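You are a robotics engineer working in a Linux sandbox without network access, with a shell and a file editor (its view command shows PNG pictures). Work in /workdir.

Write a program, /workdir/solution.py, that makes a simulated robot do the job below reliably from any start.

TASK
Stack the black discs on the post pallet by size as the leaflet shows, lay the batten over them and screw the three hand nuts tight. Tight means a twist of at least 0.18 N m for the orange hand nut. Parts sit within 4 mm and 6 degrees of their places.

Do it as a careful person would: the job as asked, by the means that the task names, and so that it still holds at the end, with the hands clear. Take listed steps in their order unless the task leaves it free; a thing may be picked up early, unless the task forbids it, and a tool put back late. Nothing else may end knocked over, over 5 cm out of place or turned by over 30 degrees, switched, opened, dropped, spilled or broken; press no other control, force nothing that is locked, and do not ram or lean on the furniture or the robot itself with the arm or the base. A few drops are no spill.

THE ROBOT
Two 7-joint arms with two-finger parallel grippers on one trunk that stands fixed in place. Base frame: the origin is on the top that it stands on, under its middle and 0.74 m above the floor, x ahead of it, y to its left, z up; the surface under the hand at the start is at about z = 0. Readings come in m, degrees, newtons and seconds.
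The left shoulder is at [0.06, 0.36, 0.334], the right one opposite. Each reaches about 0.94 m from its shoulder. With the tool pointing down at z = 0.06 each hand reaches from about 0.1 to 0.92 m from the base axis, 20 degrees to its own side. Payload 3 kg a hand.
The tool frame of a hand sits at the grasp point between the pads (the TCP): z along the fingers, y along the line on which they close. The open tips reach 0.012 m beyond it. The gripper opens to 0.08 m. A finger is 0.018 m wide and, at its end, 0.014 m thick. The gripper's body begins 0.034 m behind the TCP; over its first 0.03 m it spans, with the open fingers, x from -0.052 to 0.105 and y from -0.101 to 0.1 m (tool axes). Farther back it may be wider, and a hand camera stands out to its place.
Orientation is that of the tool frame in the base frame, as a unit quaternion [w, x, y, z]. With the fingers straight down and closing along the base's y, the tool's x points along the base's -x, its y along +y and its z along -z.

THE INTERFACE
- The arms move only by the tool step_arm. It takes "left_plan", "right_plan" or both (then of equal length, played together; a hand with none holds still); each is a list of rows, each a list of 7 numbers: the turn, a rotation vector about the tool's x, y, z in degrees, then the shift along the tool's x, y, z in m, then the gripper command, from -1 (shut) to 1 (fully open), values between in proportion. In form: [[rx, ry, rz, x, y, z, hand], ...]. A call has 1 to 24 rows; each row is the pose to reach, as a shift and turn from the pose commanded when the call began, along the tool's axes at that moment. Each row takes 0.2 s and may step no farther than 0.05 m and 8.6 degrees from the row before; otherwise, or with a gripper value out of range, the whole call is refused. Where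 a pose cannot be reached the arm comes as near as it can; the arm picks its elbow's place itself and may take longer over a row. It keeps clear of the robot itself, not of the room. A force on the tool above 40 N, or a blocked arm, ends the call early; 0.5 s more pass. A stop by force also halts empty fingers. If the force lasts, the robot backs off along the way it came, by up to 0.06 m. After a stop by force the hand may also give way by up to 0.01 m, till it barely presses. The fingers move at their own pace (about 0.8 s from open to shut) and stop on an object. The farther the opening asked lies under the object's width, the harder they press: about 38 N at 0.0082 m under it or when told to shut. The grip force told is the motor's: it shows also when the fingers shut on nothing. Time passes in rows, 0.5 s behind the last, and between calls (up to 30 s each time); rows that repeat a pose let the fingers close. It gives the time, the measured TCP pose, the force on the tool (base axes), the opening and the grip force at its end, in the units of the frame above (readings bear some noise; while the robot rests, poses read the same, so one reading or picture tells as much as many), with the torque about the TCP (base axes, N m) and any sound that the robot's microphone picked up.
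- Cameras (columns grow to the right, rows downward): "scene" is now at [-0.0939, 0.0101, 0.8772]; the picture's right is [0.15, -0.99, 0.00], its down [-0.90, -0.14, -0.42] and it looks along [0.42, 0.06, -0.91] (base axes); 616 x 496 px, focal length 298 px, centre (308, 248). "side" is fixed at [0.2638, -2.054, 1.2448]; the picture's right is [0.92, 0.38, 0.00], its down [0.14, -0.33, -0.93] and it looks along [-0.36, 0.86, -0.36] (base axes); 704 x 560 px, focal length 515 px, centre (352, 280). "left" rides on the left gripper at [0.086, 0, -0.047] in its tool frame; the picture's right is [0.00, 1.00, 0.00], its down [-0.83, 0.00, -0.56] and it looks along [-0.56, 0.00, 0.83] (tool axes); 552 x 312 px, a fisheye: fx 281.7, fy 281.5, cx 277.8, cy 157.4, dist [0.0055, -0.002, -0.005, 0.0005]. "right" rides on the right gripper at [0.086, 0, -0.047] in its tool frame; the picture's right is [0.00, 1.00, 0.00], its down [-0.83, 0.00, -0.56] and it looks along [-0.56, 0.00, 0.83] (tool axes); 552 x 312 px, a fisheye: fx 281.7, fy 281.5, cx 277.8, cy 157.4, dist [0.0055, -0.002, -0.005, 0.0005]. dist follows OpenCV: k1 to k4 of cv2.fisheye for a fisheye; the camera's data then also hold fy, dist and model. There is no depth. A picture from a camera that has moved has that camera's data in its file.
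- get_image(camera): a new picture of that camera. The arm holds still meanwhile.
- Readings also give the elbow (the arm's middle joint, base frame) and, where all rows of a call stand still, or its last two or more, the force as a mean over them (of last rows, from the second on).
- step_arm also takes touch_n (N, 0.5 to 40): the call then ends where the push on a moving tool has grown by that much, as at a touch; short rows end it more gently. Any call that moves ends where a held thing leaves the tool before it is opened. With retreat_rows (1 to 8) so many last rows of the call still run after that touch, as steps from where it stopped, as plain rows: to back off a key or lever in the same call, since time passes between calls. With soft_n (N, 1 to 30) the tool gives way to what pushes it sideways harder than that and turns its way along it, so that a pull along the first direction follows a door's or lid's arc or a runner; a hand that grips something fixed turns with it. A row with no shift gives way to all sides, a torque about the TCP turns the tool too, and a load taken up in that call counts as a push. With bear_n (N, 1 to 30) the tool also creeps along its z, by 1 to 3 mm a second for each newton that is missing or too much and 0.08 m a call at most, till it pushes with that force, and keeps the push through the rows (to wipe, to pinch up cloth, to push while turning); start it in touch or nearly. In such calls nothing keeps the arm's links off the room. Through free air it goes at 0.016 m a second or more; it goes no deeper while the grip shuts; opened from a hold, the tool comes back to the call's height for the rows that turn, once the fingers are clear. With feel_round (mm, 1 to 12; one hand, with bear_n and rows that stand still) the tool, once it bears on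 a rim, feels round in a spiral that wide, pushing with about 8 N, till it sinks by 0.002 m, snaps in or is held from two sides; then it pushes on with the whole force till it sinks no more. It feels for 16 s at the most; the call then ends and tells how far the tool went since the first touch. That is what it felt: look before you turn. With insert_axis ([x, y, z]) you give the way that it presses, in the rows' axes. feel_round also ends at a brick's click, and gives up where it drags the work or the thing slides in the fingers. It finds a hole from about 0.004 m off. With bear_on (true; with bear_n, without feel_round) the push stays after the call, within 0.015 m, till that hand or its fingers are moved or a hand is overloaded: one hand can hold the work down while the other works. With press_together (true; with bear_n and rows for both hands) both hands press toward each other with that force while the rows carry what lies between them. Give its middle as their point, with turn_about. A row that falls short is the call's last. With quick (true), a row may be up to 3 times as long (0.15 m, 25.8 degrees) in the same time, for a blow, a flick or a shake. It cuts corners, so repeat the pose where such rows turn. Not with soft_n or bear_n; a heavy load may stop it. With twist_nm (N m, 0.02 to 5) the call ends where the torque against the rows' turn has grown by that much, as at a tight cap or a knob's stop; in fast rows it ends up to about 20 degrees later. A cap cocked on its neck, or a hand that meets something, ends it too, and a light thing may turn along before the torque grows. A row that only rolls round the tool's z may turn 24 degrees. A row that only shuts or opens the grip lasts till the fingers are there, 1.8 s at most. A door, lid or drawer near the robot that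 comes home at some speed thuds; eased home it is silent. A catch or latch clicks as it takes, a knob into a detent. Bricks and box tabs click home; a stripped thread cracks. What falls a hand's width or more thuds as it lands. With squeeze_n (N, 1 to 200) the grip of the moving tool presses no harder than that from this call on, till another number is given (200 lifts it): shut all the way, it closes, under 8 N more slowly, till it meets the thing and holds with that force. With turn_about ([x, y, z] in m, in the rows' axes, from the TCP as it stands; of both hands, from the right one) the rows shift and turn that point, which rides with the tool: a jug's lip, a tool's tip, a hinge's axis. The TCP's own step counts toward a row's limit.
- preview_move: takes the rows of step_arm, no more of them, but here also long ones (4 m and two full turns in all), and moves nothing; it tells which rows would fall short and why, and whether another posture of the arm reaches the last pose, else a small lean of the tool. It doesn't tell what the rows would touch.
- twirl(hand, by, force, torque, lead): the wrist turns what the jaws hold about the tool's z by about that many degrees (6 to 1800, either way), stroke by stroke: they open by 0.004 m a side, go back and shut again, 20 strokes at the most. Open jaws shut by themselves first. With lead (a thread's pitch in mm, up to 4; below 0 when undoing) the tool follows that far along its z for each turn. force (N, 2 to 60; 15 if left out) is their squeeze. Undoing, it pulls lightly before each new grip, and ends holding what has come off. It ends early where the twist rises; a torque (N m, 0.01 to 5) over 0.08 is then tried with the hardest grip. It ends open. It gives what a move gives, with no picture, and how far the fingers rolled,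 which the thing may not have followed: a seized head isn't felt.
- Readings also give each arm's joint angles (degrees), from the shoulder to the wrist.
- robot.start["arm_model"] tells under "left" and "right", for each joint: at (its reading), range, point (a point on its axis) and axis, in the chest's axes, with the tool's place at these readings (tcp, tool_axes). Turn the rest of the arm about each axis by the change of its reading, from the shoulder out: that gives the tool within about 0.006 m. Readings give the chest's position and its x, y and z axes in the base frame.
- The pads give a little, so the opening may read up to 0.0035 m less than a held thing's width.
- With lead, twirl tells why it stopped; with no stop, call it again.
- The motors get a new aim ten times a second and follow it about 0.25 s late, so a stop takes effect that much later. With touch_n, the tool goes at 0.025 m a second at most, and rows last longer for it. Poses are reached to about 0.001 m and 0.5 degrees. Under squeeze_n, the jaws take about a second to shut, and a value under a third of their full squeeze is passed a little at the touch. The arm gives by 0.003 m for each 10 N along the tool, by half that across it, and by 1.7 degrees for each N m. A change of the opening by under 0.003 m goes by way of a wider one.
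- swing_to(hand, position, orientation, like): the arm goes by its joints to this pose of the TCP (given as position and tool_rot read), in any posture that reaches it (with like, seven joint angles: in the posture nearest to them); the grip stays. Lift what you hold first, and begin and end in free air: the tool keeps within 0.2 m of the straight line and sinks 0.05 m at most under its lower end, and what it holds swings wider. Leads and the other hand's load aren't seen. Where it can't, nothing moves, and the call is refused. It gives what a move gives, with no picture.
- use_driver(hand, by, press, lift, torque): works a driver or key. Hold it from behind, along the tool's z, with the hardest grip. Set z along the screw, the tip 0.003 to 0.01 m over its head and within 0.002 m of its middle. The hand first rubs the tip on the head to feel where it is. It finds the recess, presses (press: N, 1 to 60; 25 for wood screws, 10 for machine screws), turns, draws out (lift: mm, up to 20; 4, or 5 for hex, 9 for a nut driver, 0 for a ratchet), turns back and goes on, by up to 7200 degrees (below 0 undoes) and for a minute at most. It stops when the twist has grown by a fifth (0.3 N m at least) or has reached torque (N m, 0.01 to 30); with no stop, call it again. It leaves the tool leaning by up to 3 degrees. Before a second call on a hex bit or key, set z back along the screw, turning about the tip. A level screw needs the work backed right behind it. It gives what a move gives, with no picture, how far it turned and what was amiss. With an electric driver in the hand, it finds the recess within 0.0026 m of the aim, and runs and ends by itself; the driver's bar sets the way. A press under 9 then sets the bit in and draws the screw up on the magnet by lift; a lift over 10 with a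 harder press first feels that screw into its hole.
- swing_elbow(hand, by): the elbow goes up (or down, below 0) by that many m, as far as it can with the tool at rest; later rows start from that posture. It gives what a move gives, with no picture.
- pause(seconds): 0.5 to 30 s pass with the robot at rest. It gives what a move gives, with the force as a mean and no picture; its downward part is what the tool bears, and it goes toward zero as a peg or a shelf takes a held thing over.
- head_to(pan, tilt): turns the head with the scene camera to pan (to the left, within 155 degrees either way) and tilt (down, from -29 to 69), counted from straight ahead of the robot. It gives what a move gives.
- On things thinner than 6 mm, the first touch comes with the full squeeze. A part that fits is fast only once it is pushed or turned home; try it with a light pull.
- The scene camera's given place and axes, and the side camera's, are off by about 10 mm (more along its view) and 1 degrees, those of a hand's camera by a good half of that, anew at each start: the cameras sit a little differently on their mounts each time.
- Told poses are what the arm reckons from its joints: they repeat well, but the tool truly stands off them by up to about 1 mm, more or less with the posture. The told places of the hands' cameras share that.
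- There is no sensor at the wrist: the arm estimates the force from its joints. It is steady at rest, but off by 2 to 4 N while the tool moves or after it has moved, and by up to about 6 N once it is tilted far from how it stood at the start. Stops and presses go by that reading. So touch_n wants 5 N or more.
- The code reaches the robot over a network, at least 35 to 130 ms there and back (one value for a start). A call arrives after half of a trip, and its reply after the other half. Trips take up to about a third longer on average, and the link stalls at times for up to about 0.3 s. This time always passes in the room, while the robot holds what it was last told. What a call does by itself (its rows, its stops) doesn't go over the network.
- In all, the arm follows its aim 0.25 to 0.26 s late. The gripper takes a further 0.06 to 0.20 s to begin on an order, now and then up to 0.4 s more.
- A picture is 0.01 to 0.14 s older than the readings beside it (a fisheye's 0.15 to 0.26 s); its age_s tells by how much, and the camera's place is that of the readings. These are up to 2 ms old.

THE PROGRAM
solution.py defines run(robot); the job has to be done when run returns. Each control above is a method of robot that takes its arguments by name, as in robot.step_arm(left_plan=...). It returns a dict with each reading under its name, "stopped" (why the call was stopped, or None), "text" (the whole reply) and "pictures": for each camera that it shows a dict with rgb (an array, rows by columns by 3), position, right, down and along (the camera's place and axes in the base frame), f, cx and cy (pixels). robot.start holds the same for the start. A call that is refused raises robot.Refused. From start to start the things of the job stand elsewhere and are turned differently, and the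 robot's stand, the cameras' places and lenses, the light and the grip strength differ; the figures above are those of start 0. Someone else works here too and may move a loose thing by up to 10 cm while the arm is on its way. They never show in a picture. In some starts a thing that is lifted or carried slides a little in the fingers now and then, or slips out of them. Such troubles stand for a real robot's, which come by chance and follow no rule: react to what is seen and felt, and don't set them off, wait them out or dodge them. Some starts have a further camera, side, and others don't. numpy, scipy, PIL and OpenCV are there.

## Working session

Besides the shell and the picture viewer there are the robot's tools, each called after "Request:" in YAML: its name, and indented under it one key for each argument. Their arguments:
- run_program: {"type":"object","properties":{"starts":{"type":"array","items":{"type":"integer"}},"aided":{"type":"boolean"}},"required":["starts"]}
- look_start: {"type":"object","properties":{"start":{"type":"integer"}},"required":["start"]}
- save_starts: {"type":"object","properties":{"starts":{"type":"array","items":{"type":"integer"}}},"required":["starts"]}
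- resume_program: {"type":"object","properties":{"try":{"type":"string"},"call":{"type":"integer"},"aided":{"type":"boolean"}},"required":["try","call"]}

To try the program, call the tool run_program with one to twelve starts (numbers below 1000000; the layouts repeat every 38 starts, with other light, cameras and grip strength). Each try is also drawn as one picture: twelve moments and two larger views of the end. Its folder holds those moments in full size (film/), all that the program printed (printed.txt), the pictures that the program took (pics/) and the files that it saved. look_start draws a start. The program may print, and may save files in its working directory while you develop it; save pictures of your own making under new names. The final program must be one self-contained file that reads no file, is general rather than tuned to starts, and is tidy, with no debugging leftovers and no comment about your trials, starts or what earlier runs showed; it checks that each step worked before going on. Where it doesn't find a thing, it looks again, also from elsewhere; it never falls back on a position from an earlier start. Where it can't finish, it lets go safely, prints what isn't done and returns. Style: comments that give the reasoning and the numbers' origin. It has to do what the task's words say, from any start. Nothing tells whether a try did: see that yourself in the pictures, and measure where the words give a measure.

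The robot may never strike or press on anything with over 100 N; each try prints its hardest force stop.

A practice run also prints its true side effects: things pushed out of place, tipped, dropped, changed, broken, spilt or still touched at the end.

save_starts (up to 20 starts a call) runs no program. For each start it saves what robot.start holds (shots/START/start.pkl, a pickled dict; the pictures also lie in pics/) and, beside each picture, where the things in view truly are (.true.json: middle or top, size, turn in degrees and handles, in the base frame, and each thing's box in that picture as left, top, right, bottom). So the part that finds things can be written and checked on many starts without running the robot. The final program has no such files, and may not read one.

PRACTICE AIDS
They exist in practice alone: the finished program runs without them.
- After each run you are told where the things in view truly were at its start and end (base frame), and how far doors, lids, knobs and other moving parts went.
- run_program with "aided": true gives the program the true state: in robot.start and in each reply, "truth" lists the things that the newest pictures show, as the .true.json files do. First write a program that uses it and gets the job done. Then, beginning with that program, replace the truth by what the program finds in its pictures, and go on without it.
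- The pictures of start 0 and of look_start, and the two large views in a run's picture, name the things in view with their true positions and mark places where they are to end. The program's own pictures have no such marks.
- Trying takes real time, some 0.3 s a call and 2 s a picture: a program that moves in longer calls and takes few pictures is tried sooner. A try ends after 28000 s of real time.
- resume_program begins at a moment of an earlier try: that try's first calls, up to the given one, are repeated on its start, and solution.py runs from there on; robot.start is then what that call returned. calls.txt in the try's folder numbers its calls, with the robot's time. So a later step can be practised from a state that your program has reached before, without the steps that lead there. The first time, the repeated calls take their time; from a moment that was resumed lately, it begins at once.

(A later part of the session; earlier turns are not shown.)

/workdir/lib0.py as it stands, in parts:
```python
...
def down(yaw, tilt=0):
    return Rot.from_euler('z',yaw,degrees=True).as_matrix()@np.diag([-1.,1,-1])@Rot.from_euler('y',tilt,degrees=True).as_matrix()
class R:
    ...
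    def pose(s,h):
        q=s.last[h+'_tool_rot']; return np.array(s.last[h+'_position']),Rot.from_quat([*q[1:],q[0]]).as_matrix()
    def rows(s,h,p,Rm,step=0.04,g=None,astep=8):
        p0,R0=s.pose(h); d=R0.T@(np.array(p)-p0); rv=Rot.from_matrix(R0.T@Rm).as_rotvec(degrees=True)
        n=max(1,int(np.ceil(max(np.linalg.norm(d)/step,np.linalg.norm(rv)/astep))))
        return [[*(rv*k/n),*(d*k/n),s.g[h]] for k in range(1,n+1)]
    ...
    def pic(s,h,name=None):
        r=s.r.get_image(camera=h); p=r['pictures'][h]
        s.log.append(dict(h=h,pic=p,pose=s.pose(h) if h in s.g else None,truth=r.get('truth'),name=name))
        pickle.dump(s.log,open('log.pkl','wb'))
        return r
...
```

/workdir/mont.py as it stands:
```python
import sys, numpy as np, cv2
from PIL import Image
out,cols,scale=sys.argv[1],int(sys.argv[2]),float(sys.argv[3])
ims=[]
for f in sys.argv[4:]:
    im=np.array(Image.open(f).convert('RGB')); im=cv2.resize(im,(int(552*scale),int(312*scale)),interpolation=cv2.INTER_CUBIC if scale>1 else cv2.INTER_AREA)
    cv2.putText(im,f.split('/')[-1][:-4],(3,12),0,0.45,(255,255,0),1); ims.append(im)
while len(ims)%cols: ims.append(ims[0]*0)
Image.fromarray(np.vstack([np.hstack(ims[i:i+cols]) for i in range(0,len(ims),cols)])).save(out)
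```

```bash
cd /workdir; d=$(ls -d runs/* | tail -1); head -c -2500 $d/printed.txt | cut -c1-250;  python3 mont.py v/m.png 3 1.1 $(ls $d/pics/*.png | grep -v 000_)
```

```text
go left [0.45 0.3  0.32] -> [0.4499 0.3    0.3199] None 1.6 [-0.8, -2.5, 2.0]
go left [0.49  0.328 0.08 ] -> [0.4888 0.3285 0.0805] None 3.5 [-1.4, -2.6, 1.7]
go left [0.49  0.328 0.02 ] -> [0.4903 0.3277 0.0196] None 5.0 [-2.4, -1.8, 3.3]
grip left -1 0.0593 38.4 6.7 None
go left [0.49  0.328 0.19 ] -> [0.489  0.3283 0.19  ] None 8.3 [-1.9, -3.2, 0.3]
go left [0.4048 0.1931 0.19  ] -> [0.4052 0.1927 0.189 ] None 9.9 [-1.8, -2.0, -0.3]
go left [0.4048 0.1931 0.152 ] -> [0.4047 0.1929 0.1526] None 10.8 [-2.2, -1.5, -0.1]
go left [0.4098 0.1931 0.152 ] -> [0.41   0.1935 0.1518] None 11.6 [-3.2, -2.4, -0.5]
go left [0.4098 0.1931 0.152 ] -> [0.4099 0.1934 0.1526] None 12.4 [-3.2, -2.3, -0.3]
go left [0.4098 0.1931 0.125 ] -> [0.4103 0.1927 0.1435] stopped in row 4 (left hand): the force on the tool changed by as much as was asked; the commanded pose now lies on the row's line, as far along as the tool got 13.8 [-2.1, -3.1, 2.1]
time: 13.8
left_position: [0.4103, 0.1927, 0.1435]
left_tool_rot: [-0.001, -0.001, 1.0, 0.001]
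left_contact_force: [-2.1, -3.1, 2.1]
left_wrist_torque: [0.1, -0.26, -0.13]
left_opening: 0.0593
left_gr
go left [0.4103 0.1927 0.152 ] -> [0.4102 0.1926 0.152 ] None 14.5 [-1.2, -2.4, -2.1]
go left [0.4078 0.1931 0.152 ] -> [0.4082 0.1934 0.1518] None 15.3 [-1.6, -2.9, -0.3]
go left [0.4078 0.1931 0.152 ] -> [0.407  0.1933 0.1525] None 16.0 [-1.7, -2.7, -0.4]
go left [0.4078 0.1931 0.125 ] -> [0.4071 0.1932 0.142 ] stopped in row 4 (left hand): the force on the tool changed by as much as was asked; the commanded pose now lies on the row's line, as far along as the tool got 17.5 [-1.4, -2.2, 0.2]
go left [0.4071 0.1932 0.152 ] -> [0.4073 0.193  0.1513] None 18.4 [-2.5, -3.3, -1.7]
go left [0.4068 0.1931 0.152 ] -> [0.4072 0.193  0.1518] None 19.2 [-2.7, -3.6, -1.6]
go left [0.4068 0.1931 0.152 ] -> [0.4059 0.1929 0.1524] None 20.0 [-1.9, -3.2, -1.2]
go left [0.4068 0.1931 0.125 ] -> [0.4072 0.1929 0.1247] None 21.9 [-2.6, -2.4, 1.6]
go left [0.4072 0.1929 0.152 ] -> [0.407  0.1931 0.1522] None 23.1 [-1.6, -2.2, -2.1]
go left [0.4028 0.1931 0.152 ] -> [0.4025 0.1936 0.1519] None 23.9 [-0.1, -3.6, -0.8]
go left [0.4028 0.1931 0.152 ] -> [0.4032 0.1924 0.1526] None 24.6 [-2.0, -2.8, -0.8]
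go left [0.4028 0.1931 0.125 ] -> [0.4035 0.1927 0.1434] stopped in row 4 (left hand): the force on the tool changed by as much as was asked; the commanded pose now lies on the row's line, as far along as the tool got 26.0 [-2.5, -2.1, 0.9]
go left [0.4035 0.1927 0.152 ] -> [0.4032 0.1929 0.1516] None 26.8 [-1.7, -1.9, -1.2]
go left [0.4018 0.1931 0.152 ] -> [0.4021 0.1933 0.1518] None 27.6 [-0.9, -2.7, -0.6]
go left [0.4018 0.1931 0.152 ] -> [0.4018 0.1931 0.1524] None 28.3 [-1.0, -1.7, -0.9]
go left [0.4018 0.1931 0.125 ] -> [0.4015 0.1931 0.1436] stopped in row 4 (left hand): the force on the tool changed by as much as was asked; the commanded pose now lies on the row's line, as far along as the tool got 29.7 [-3.4, -1.4, 2.7]
go left [0.4015 0.1931 0.152 ] -> [0.4016 0.1923 0.1525] None 30.5 [-1.7, -1.7, -1.0]
go left [0.4048 0.1961 0.152 ] -> [0.4049 0.1968 0.1517] None 31.2 [-2.4, -3.3, 0.3]
go left [0.4048 0.1961 0.152 ] -> [0.4049 0.1961 0.1515] None 32.0 [-1.8, -2.8, 0.5]
go left [0.4048 0.1961 0.125 ] -> [0.4053 0.1961 0.1417] stopped in row 5 (left hand): the force on the tool changed by as much as was asked; the commanded pose now lies on the row's line, as far along as the tool got 33.6 [-2.3, -3.5, 1.1]
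go left [0.4053 0.1961 0.152 ] -> [0.4048 0.196  0.1521] None 34.5 [-2.1, -2.2, -1.3]
go left [0.4048 0.1951 0.152 ] -> [0.405  0.1951 0.1517] None 35.3 [-2.5, -2.2, -0.1]
go left [0.4048 0.1951 0.152 ] -> [0.4049 0.1948 0.1525] None 36.0 [-2.6, -2.3, -0.2]
go left [0.4048 0.1951 0.125 ] -> [0.4045 0.1949 0.1247] None 38.0 [-1.5, -1.3, 1.5]
go left [0.4045 0.1949 0.152 ] -> [0.4044 0.195  0.1522] None 39.2 [-2.0, -0.1, -2.2]
go left [0.4048 0.1911 0.152 ] -> [0.4052 0.1918 0.1513] None 39.9 [-2.2, 0.2, -1.1]
go left [0.4048 0.1911 0.152 ] -> [0.4041 0.1913 0.1525] None 40.7 [-2.2, 0.2, -1.7]
go left [0.4048 0.1911 0.125 ] -> [0.4043 0.1915 0.1432] stopped in row 4 (left hand): the force on the tool changed by as much as was asked; the commanded pose now lies on the row's line, as far along as the tool got 42.1 [-2.0, -0.9, 1.3]
go left [0.4043 0.1915 0.152 ] -> [0.4039 0.1907 0.152 ] None 42.8 [-3.1, -1.2, -3.1]
go left [0.4048 0.1901 0.152 ] -> [0.4053 0.1903 0.1519] None 43.6 [-3.6, -1.2, -1.9]
go left [0.4048 0.1901 0.152 ] -> [0.4053 0.1908 0.1519] None 44.4 [-3.6, -1.5, -2.0]
go left [0.4048 0.1901 0.125 ] -> [0.4051 0.1897 0.1434] stopped in row 4 (left hand): the force on the tool changed by as much as was asked; the commanded pose now lies on the row's line, as far along as the tool got 45.8 [-2.2, -2.6, 1.1]
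go left [0.4051 0.1897 0.152 ] -> [0.4042 0.19   0.1517] None 46.5 [-1.1, -2.7, -2.5]
go left [0.4048 0.1931 0.152 ] -> [0.4053 0.1929 0.1525] None 47.3 [-1.4, -4.6, -2.0]
go left [0.4048 0.1931 0.152 ] -> [0.4051 0.1931 0.1518] None 48.0 [-1.6, -4.1, -1.1]
go left [0.4048 0.1931 0.125 ] -> [0.4045 0.1932 0.1247] None 50.0 [-1.1, -2.5, 0.0]
go left [0.4048 0.1931 0.08  ] -> [0.4052 0.1932 0.0903] stopped in row 12 (left hand): the force on the tool changed by as much as was asked; the commanded pose now lies on the row's line, as far alon
```

View /workdir/v/m.png

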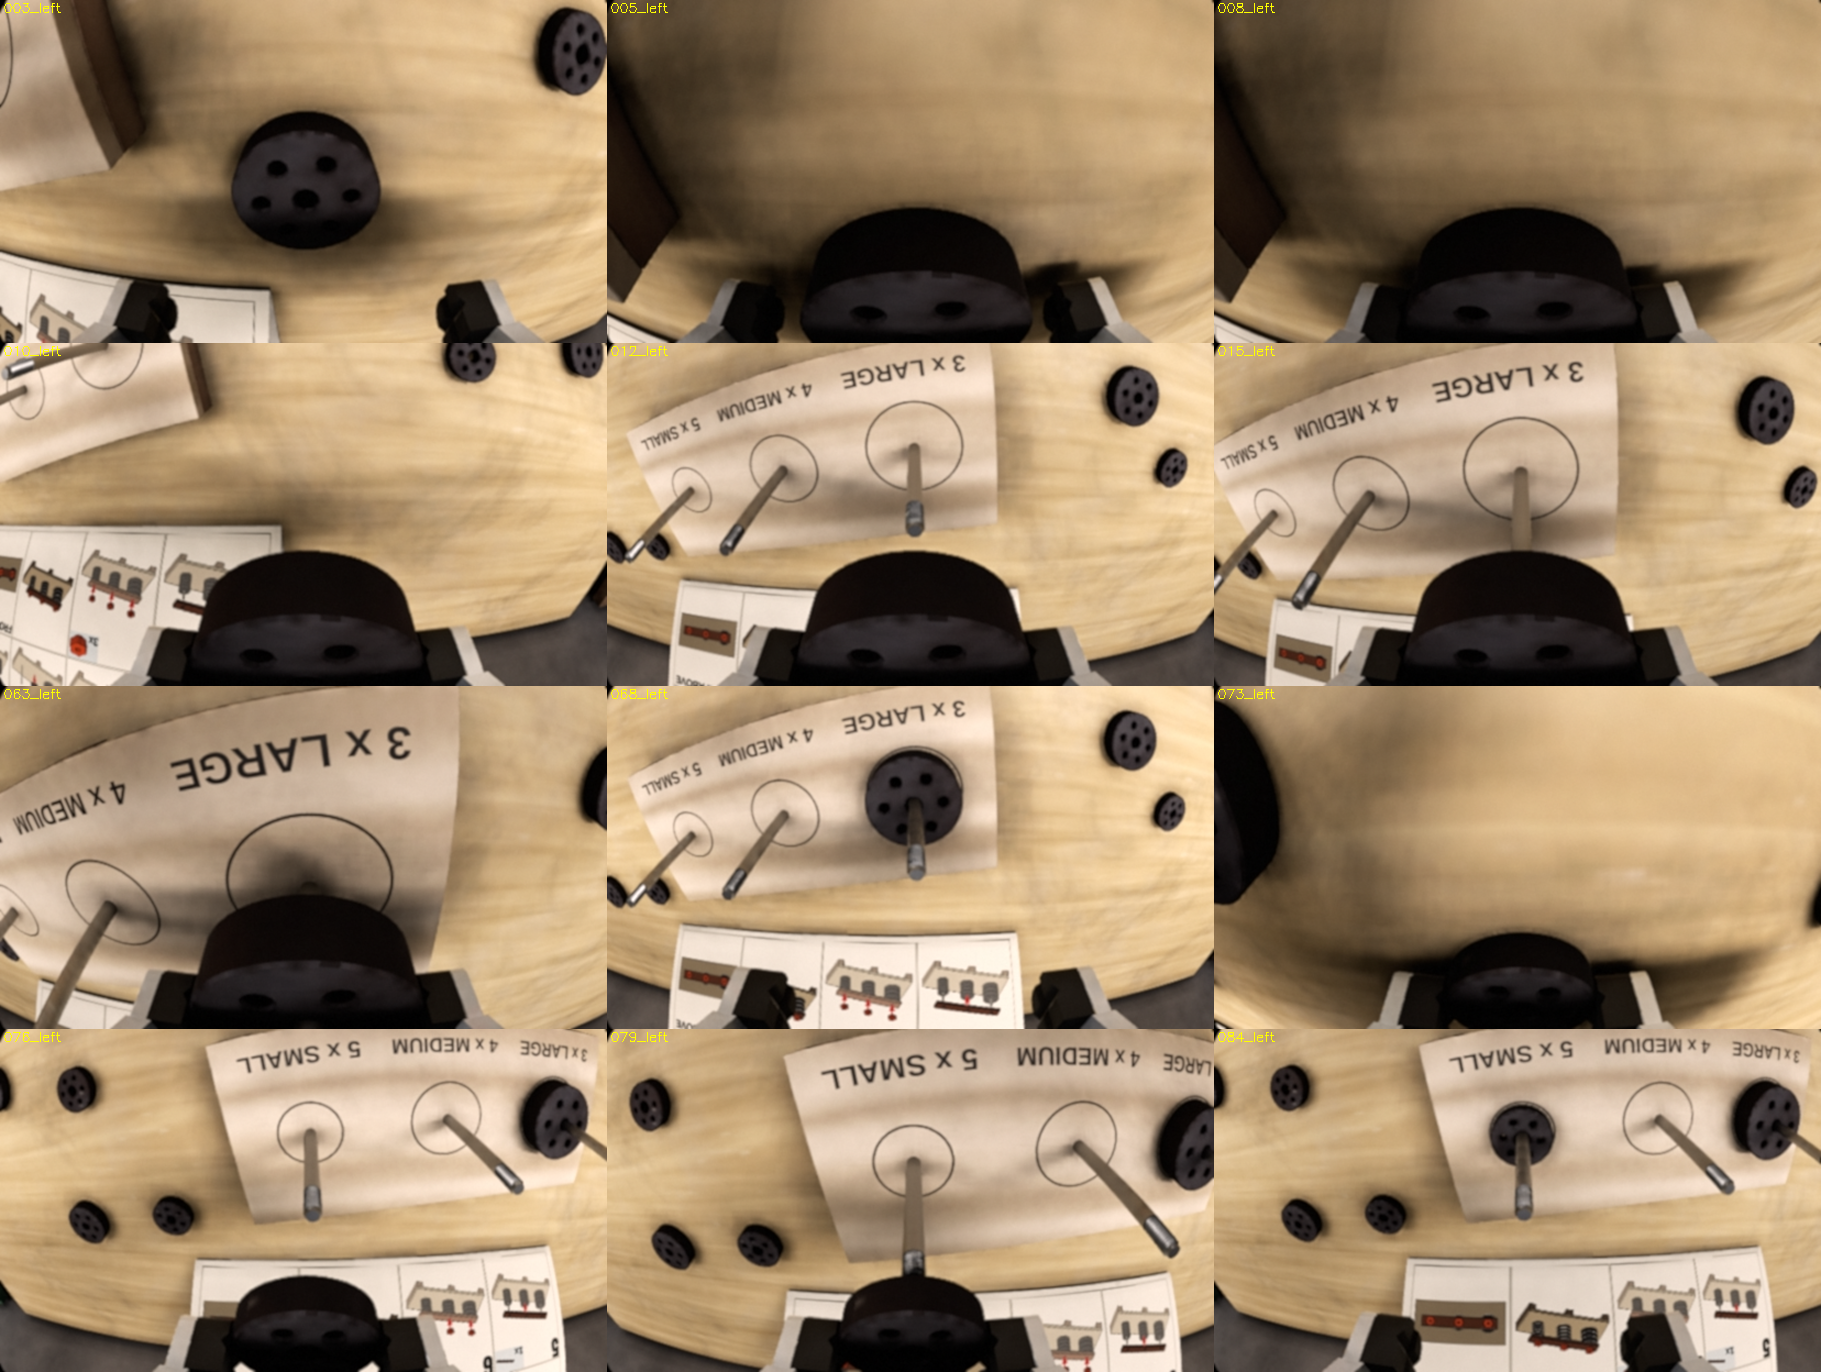

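```bash
cd /workdir
cat > kin.py <<'E'
import numpy as np
SIGN={'left':1,'right':-1}
LIMITS=np.radians([[-164,164],[-99,99],[-164,164],[6,174],[-164,164],[-33,179],[-209,119]])
UPPER=np.array([0.0825,0,0.316]); FORE=np.array([-0.0825,0,0.384]); HAND=np.array([-0.088,0,0.207])
def shoulder(h): return np.array([0.06,0.36*SIGN[h],0.334])
def rot(axis,a):
    a=np.asarray(a,float); R=np.zeros(a.shape+(3,3)); i,j=(axis+1)%3,(axis+2)%3
    R[...,axis,axis]=1; R[...,i,i]=R[...,j,j]=np.cos(a); R[...,j,i]=np.sin(a); R[...,i,j]=-np.sin(a); return R
def jsign(h): return np.array([-SIGN[h],1]*3+[-SIGN[h]])
def fk(h,q):
    a=np.asarray(q)*jsign(h); F=[]; R=np.eye(3)
    for i in range(7): R=R@rot(1 if i%2 else 2,a[...,i]); F.append(R)
    E=shoulder(h)+F[2]@UPPER; W=E+F[3]@FORE
    return F,E,W,W+F[5]@HAND
def ik(h,P,R,step=2):
    a7=np.radians(np.arange(-205,116,step))*jsign(h)[6]
    R6=R@rot(2,-a7); d=P-R6@HAND-shoulder(h)
    u,v=np.linalg.norm(UPPER),np.linalg.norm(FORE); out=[]
    with np.errstate(invalid='ignore'):
        a4=np.arccos(((d*d).sum(1)-u*u-v*v)/(2*u*v))+np.arctan2(UPPER[0],UPPER[2])-np.arctan2(FORE[0],FORE[2])
        d4=rot(1,-a4)@UPPER+FORE; d6=np.einsum('nji,nj->ni',R6,d); b=np.arcsin(-d6[:,1]/d4[:,0])
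        for a5 in (b,np.pi-b):
            a6=np.arctan2(d4[:,0]*np.cos(a5),d4[:,2])-np.arctan2(d6[:,0],d6[:,2])
            R3=R6@rot(1,-a6)@rot(2,-a5)@rot(1,-a4)
            for s in (1,-1):
                out.append(np.stack([np.arctan2(s*R3[:,1,2],s*R3[:,0,2]),s*np.arccos(R3[:,2,2].clip(-1,1)),np.arctan2(s*R3[:,2,1],-s*R3[:,2,0]),a4,a5,a6,a7],1))
    q=np.concatenate(out)*jsign(h); q[:,:6]=(q[:,:6]+np.pi)%(2*np.pi)-np.pi
    return q[((q>LIMITS[:,0])&(q<LIMITS[:,1])).all(1)]
E
cat lib0.py kin.py > solution.py; cat >> solution.py <<'E'
def run(robot):
    a=R(robot); out=open('out.txt','w')
    def sw(h,p,Rm):
        q=ik(h,np.array(p),Rm,0.5)
        if not len(q): print('no ik',h,p,file=out); return False
        q=q[np.argmin(abs(q[:,2])+abs(q[:,4])+0.1*abs(q[:,0]))]
        x=Rot.from_matrix(Rm).as_quat()
        try: a.last=robot.swing_to(hand=h,position=[float(v) for v in p],orientation=[float(v) for v in (x[3],*x[:3])],like=np.degrees(q).tolist())
        except robot.Refused as e: print('refused',h,p,e,file=out); return False
        P,Rr=a.pose(h); t=a.last['time']
        a.last=robot.pause(seconds=0.5)
        print(h,np.array(p),np.round((P-p)*1000,1),np.round((a.pose(h)[0]-p)*1000,1),np.round(Rot.from_matrix(Rr@Rm.T).as_rotvec(degrees=True),2),t,a.last['stopped'],np.round(np.degrees(q)),np.round(a.last[h+'_joint angles']-np.degrees(q)),file=out)
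        return True
    for h,s in (('left',1),('right',-1)):
        p,Rm=a.pose(h); a.last=robot.step_arm(**{h+'_plan':[[float(x) for x in r] for r in a.rows(h,[p[0],p[1],0.42],Rm)]})
    pal=[t for t in robot.start['truth'] if 'pallet' in t['name']][0]; C=np.array(pal['centre'])*[1,1,0]
    park=lambda h,s: sw(h,[0.30,0.70*s,0.42],down(30*s))
    park('right',-1)
    for h,s in (('left',1),('right',-1)):
        for p,y in (([0.38,0.50*s,0.42],-90),([0.38,0.42*s,0.42],0),([0.38,0.15*s,0.42],-90),([0.38,0.0,0.42],0)):
            if sw(h,p,down(y*s,25)): a.pic(h,'survey')
        sw(h,C+[0,0,0.33],down(0))
        for y,z in ((30,0.22),(-25,0.17),(-80,0.20),(-135,0.23)):
            Rm=down(y*s)
            if sw(h,C+[0,0,z]+Rm[:,0]*(z*0.68-0.077),Rm): a.pic(h,'pallet')
        sw(h,C+[0,0,0.36],down(-90*s))
        park(h,s)
    out.close()
E
```

```text
(no output)
```

Request:
run_program:
  starts: [26,9]
  aided: true

```text
start 26: the program ran to its end; ended at 84 s after 64 calls; force stops 0; side effects: none; picture: runs/006_start26/film.png
truly, at the start (base frame, m): post pallet middle [0.302, -0.084, 0.062], turned -91.0 degrees; large black disc middle [0.375, -0.301, 0.01], turned 71.0 degrees; large black disc middle [0.366, 0.153, 0.01], turned 108.0 degrees; medium black disc middle [0.174, -0.381, 0.008], turned -174.0 degrees; medium black disc middle [0.27, 0.149, 0.008], turned -45.0 degrees; medium black disc middle [0.354, -0.422, 0.008], turned 150.0 degrees; small black disc middle [0.28, -0.502, 0.006], turned -177.0 degrees; small black disc middle [0.448, -0.435, 0.006], turned 77.0 degrees; small black disc middle [0.389, 0.281, 0.006], turned 71.0 degrees; small black disc middle [0.261, -0.639, 0.006], turned -115.0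 degrees; clamp batten middle [0.156, -0.072, 0.006], turned -77.0 degrees; orange hand nut middle [0.184, -0.233, 0.008], turned 75.0 degrees; orange hand nut middle [0.288, -0.291, 0.008], turned 50.0 degrees; leaflet middle [0.546, -0.135, 0.133], turned -87.0 degrees
truly, at the end (base frame, m): post pallet middle [0.302, -0.084, 0.062], turned -91.0 degrees; large black disc middle [0.029, 0.201, 0.01], turned 76.0 degrees; large black disc middle [0.375, -0.301, 0.01], turned 71.0 degrees; large black disc middle [0.366, 0.153, 0.01], turned 108.0 degrees; medium black disc middle [0.174, -0.381, 0.008], turned -174.0 degrees; medium black disc middle [0.27, 0.149, 0.008], turned -45.0 degrees; medium black disc middle [0.354, -0.422, 0.008], turned 150.0 degrees; small black disc middle [0.209, 0.234, 0.006], turned 125.0 degrees; small black disc middle [0.28, -0.502, 0.006], turned -177.0 degrees; small black disc middle [0.448, -0.435, 0.006], turned 77.0 degrees; small black disc middle [0.389, 0.281, 0.006], turned 71.0 degrees; small black disc middle [0.261, -0.639, 0.006], turned -115.0 degrees; clamp batten middle [0.156, -0.072, 0.006], turned -77.0 degrees; orange hand nut middle [0.184, -0.233, 0.008], turned 75.0 degrees; orange hand nut middle [0.288, -0.291, 0.008], turned 50.0 degrees; orange hand nut middle [0.047, 0.094, 0.008], turned -105.0 degrees

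start 9: the program ran to its end; ended at 87 s after 64 calls; force stops 0; side effects: none; picture: runs/006_start9/film.png
truly, at the start (base frame, m): post pallet middle [0.382, 0.073, 0.062], turned 59.0 degrees; large black disc middle [0.184, 0.374, 0.01], turned -59.0 degrees; large black disc middle [0.314, -0.153, 0.01], turned 20.0 degrees; large black disc middle [0.591, 0.286, 0.01], turned 52.0 degrees; medium black disc middle [0.116, -0.231, 0.008], turned 48.0 degrees; medium black disc middle [0.343, 0.296, 0.008], turned -29.0 degrees; medium black disc middle [0.521, -0.283, 0.008], turned -64.0 degrees; medium black disc middle [0.256, 0.494, 0.008], turned 177.0 degrees; small black disc middle [0.36, 0.464, 0.006], turned -166.0 degrees; small black disc middle [0.311, -0.256, 0.006], turned -144.0 degrees; small black disc middle [0.405, -0.141, 0.006], turned -145.0 degrees; small black disc middle [0.572, 0.399, 0.006], turned 63.0 degrees; small black disc middle [0.401, -0.278, 0.006], turned -76.0 degrees; clamp batten middle [0.139, 0.131, 0.006], turned 82.0 degrees; orange hand nut middle [0.16, -0.029, 0.008], turned -86.0 degrees; orange hand nut middle [0.211, -0.167, 0.008], turned 34.0 degrees
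truly, at the end (base frame, m): post pallet middle [0.382, 0.073, 0.062], turned 59.0 degrees; large black disc middle [0.184, 0.374, 0.01], turned -59.0 degrees; large black disc middle [0.314, -0.153, 0.01], turned 20.0 degrees; large black disc middle [0.591, 0.286, 0.01], turned 52.0 degrees; medium black disc middle [0.116, -0.231, 0.008], turned 48.0 degrees; medium black disc middle [0.343, 0.296, 0.008], turned -29.0 degrees; medium black disc middle [0.521, -0.283, 0.008], turned -64.0 degrees; medium black disc middle [0.256, 0.494, 0.008], turned 177.0 degrees; small black disc middle [0.36, 0.464, 0.006], turned -166.0 degrees; small black disc middle [0.311, -0.256, 0.006], turned -144.0 degrees; small black disc middle [0.405, -0.141, 0.006], turned -145.0 degrees; small black disc middle [0.572, 0.399, 0.006], turned 63.0 degrees; small black disc middle [0.401, -0.278, 0.006], turned -76.0 degrees; clamp batten middle [0.139, 0.131, 0.006], turned 82.0 degrees; orange hand nut middle [0.16, -0.029, 0.008], turned -86.0 degrees; orange hand nut middle [0.211, -0.167, 0.008], turned 34.0 degrees
```

```bash
cd /workdir; d=$(ls -d runs/*start26 | tail -1); cat $d/out.txt | tr -s ' ' | cut -c1-200;  python3 mont.py v/m.png 4 0.8 $(ls $d/pics/*.png | grep -v 000_)
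```

```text
right [ 0.3 -0.7 0.42] [-0.2 -0.3 -0.2] [-0.1 -0.2 -0.2] [ 0.05 -0.25 -0.02] 4.0 None [-55. -26. 1. 132. 0. 74. -25.] [-1. -0. 1. 0. 1. -0. -1.]
left [0.38 0.5 0.42] [-0.2 0.1 -0.4] [-0.1 0.1 -0.3] [ 0.16 0. -0. ] 9.2 None [-11. -43. -0. 148. -26. 72. -94.] [ 1. 0. -1. -0. -1. 0. 1.]
left [0.38 0.42 0.42] [ 0.1 -0.2 0.2] [ 0.1 -0.1 0.2] [ 0.11 -0.04 -0.02] 13.1 None [ -8. -25. -0. 129. -4. 101. -8.] [ 0. -0. -0. 0. -0. -0. -0.]
left [0.38 0.15 0.42] [ 0. -0.2 0.1] [0. 0.2 0.1] [ 0.16 -0.19 0.12] 16.5 None [ 42. -22. 1. 127. -18. 92. -45.] [ 1. -0. -1. 0. -0. 0. 0.]
left [0.38 0. 0.42] [-0.3 -0.3 -0.2] [-0.3 -0.1 -0.1] [ 0.09 -0.04 -0.14] 20.3 None [ 48. -3. -6. 107. 16. 94. 40.] [-3. 0. 3. -0. 0. 0. -0.]
left [ 0.302 -0.084 0.33 ] [-0.6 -0.1 -0.5] [-0.3 0.1 -0.2] [-0.11 0.11 0.11] 23.1 None [ 62. -7. -1. 127. -0. 60. 62.] [-3. -0. 2. 0. 1. -0. -0.]
left [ 0.2391 -0.1203 0.22 ] [0.1 0.2 0.2] [0.1 0.3 0. ] [0.22 0.06 0.13] 25.8 None [ 70. 3. -1. 133. 0. 44. 100.] [-8. 0. 8. -0. -1. 0. 0.]
left [ 0.267 -0.0677 0.17 ] [-0.3 -0.3 0.2] [-0.3 -0.5 0.2] [ 0.05 0.22 -0.07] 29.1 None [ 67. 3. -2. 142. 0. 35. 39.] [-10. 0. 10. -0. -1. 0. 0.]
left [ 0.2918 -0.0259 0.2 ] [-0.3 0.1 -0.4] [-0.2 -0.1 -0.3] [ 0.25 -0.06 -0.18] 32.4 None [ 59. -4. 0. 146. 0. 39. -21.] [-6. 0. 6. -0. 0. 0. -0.]
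left [ 0.3581 -0.0279 0.23 ] [ 0.1 -0.6 -0.3] [-0. -0.6 -0.1] [ 0.06 0.15 -0.33] 35.7 None [ 54. -2. -2. 137. -0. 45. -82.] [-3. 0. 3. -0. 0. 0. -0.]
left [ 0.302 -0.084 0.36 ] [0.2 0.2 0. ] [0.1 0.1 0.2] [0.24 0.08 0.16] 38.9 None [ 62. -8. -1. 124. -0. 64. -29.] [-4. 0. 3. -0. 1. 0. -0.]
left [0.3 0.7 0.42] [-0.3 0.4 -0.1] [ 0.1 0.2 -0.2] [-0.19 -0.17 -0.09] 44.0 None [-55. -26. 1. 132. 0. 74. -25.] [-1. 0. 1. -0. 1. 0. -1.]
right [ 0.38 -0.5 0.42] [-0.1 -0.1 0.1] [-0.1 -0.1 0. ] [-0.16 0. 0. ] 47.4 None [-11. -43. -0. 148. -26. 72. -94.] [ 1. 0. -1. -0. -1. 0. 1.]
right [ 0.38 -0.42 0.42] [-0.2 -0.1 -0.1] [-0.3 -0.2 -0.1] [ 0. -0.07 0. ] 51.3 None [ -8. -25. -0. 129. -4. 101. -8.] [-0. -0. 0. 0. -0. -0. -0.]
right [ 0.38 -0.15 0.42] [ 0.2 -0.1 0.1] [ 0. 0. -0.3] [ 0.01 -0.14 0.11] 54.6 None [ 42. -22. 1. 127. -18. 92. -45.] [ 1. -0. -1. 0. -0. -0. 0.]
right [0.38 0. 0.42] [ 0.3 -0.1 0.4] [ 0.2 -0.2 0.4] [-0.14 -0.04 -0.09] 58.5 None [ 48. -3. -6. 107. 16. 94. 40.] [-5. 0. 4. -0. 0. -0. -0.]
right [ 0.302 -0.084 0.33 ] [-0.2 0. 0.3] [0.1 0. 0.1] [-0.11 0.11 -0.11] 61.6 None [ 48. -32. 0. 150. 0. 62. 48.] [-2. 0. 2. -0. 1. 0. -1.]
right [ 0.2391 -0.0477 0.22 ] [0.1 0. 0. ] [-0. 0. -0.1] [ 0.14 0.08 -0.13] 64.4 None [ 60. -23. 0. 161. 0. 42. 90.] [-0. -0. 0. 0. 0. -0. -0.]
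right [ 0.267 -0.1003 0.17 ] [ 0.6 -0.5 0.2] [-0.1 0.2 0.2] [ 0.14 -0.09 0.18] 67.8 None [ 52. -20. -0. 168. -0. 32. 26.] [-1. -0. 1. 0. 1. -0. -1.]
right [ 0.2918 -0.1421 0.2 ] [ 0. -0.4 0.3] [-0.1 -0.3 0.2] [ 0.16 -0.01 -0.14] 71.2 None [ 43. -28. 0. 169. 0. 39. -37.] [-0. -0. 0. 0. 0. -0. -0.]
right [ 0.3581 -0.1401 0.23 ] [ 0.3 -0.1 -0.4] [ 0.2 -0.1 -0.3] [0.04 0.11 0.08] 74.5 None [ 37. -22. -0. 158. -0. 44. -98.] [ 0. 0. -0. -0. -0. 0. 0.]
right [ 0.302 -0.084 0.36 ] [-0.1 0.1 -0.7] [-0.2 0.2 -0.6] [ 0.08 0.08 -0.08] 77.8 None [ 48. -34. 0. 147. 0. 67. -42.] [ 0. 0. -0. 0. 0. -0. -0.]
right [ 0.3 -0.7 0.42] [-0.2 -0.2 0.5] [0.2 0.1 0.5] [ 0.08 -0.14 -0.02] 82.6 None [-55. -26. 1. 132. 0. 74. -25.] [-1. -0. 1. 0. 1. 0. -1.]
```

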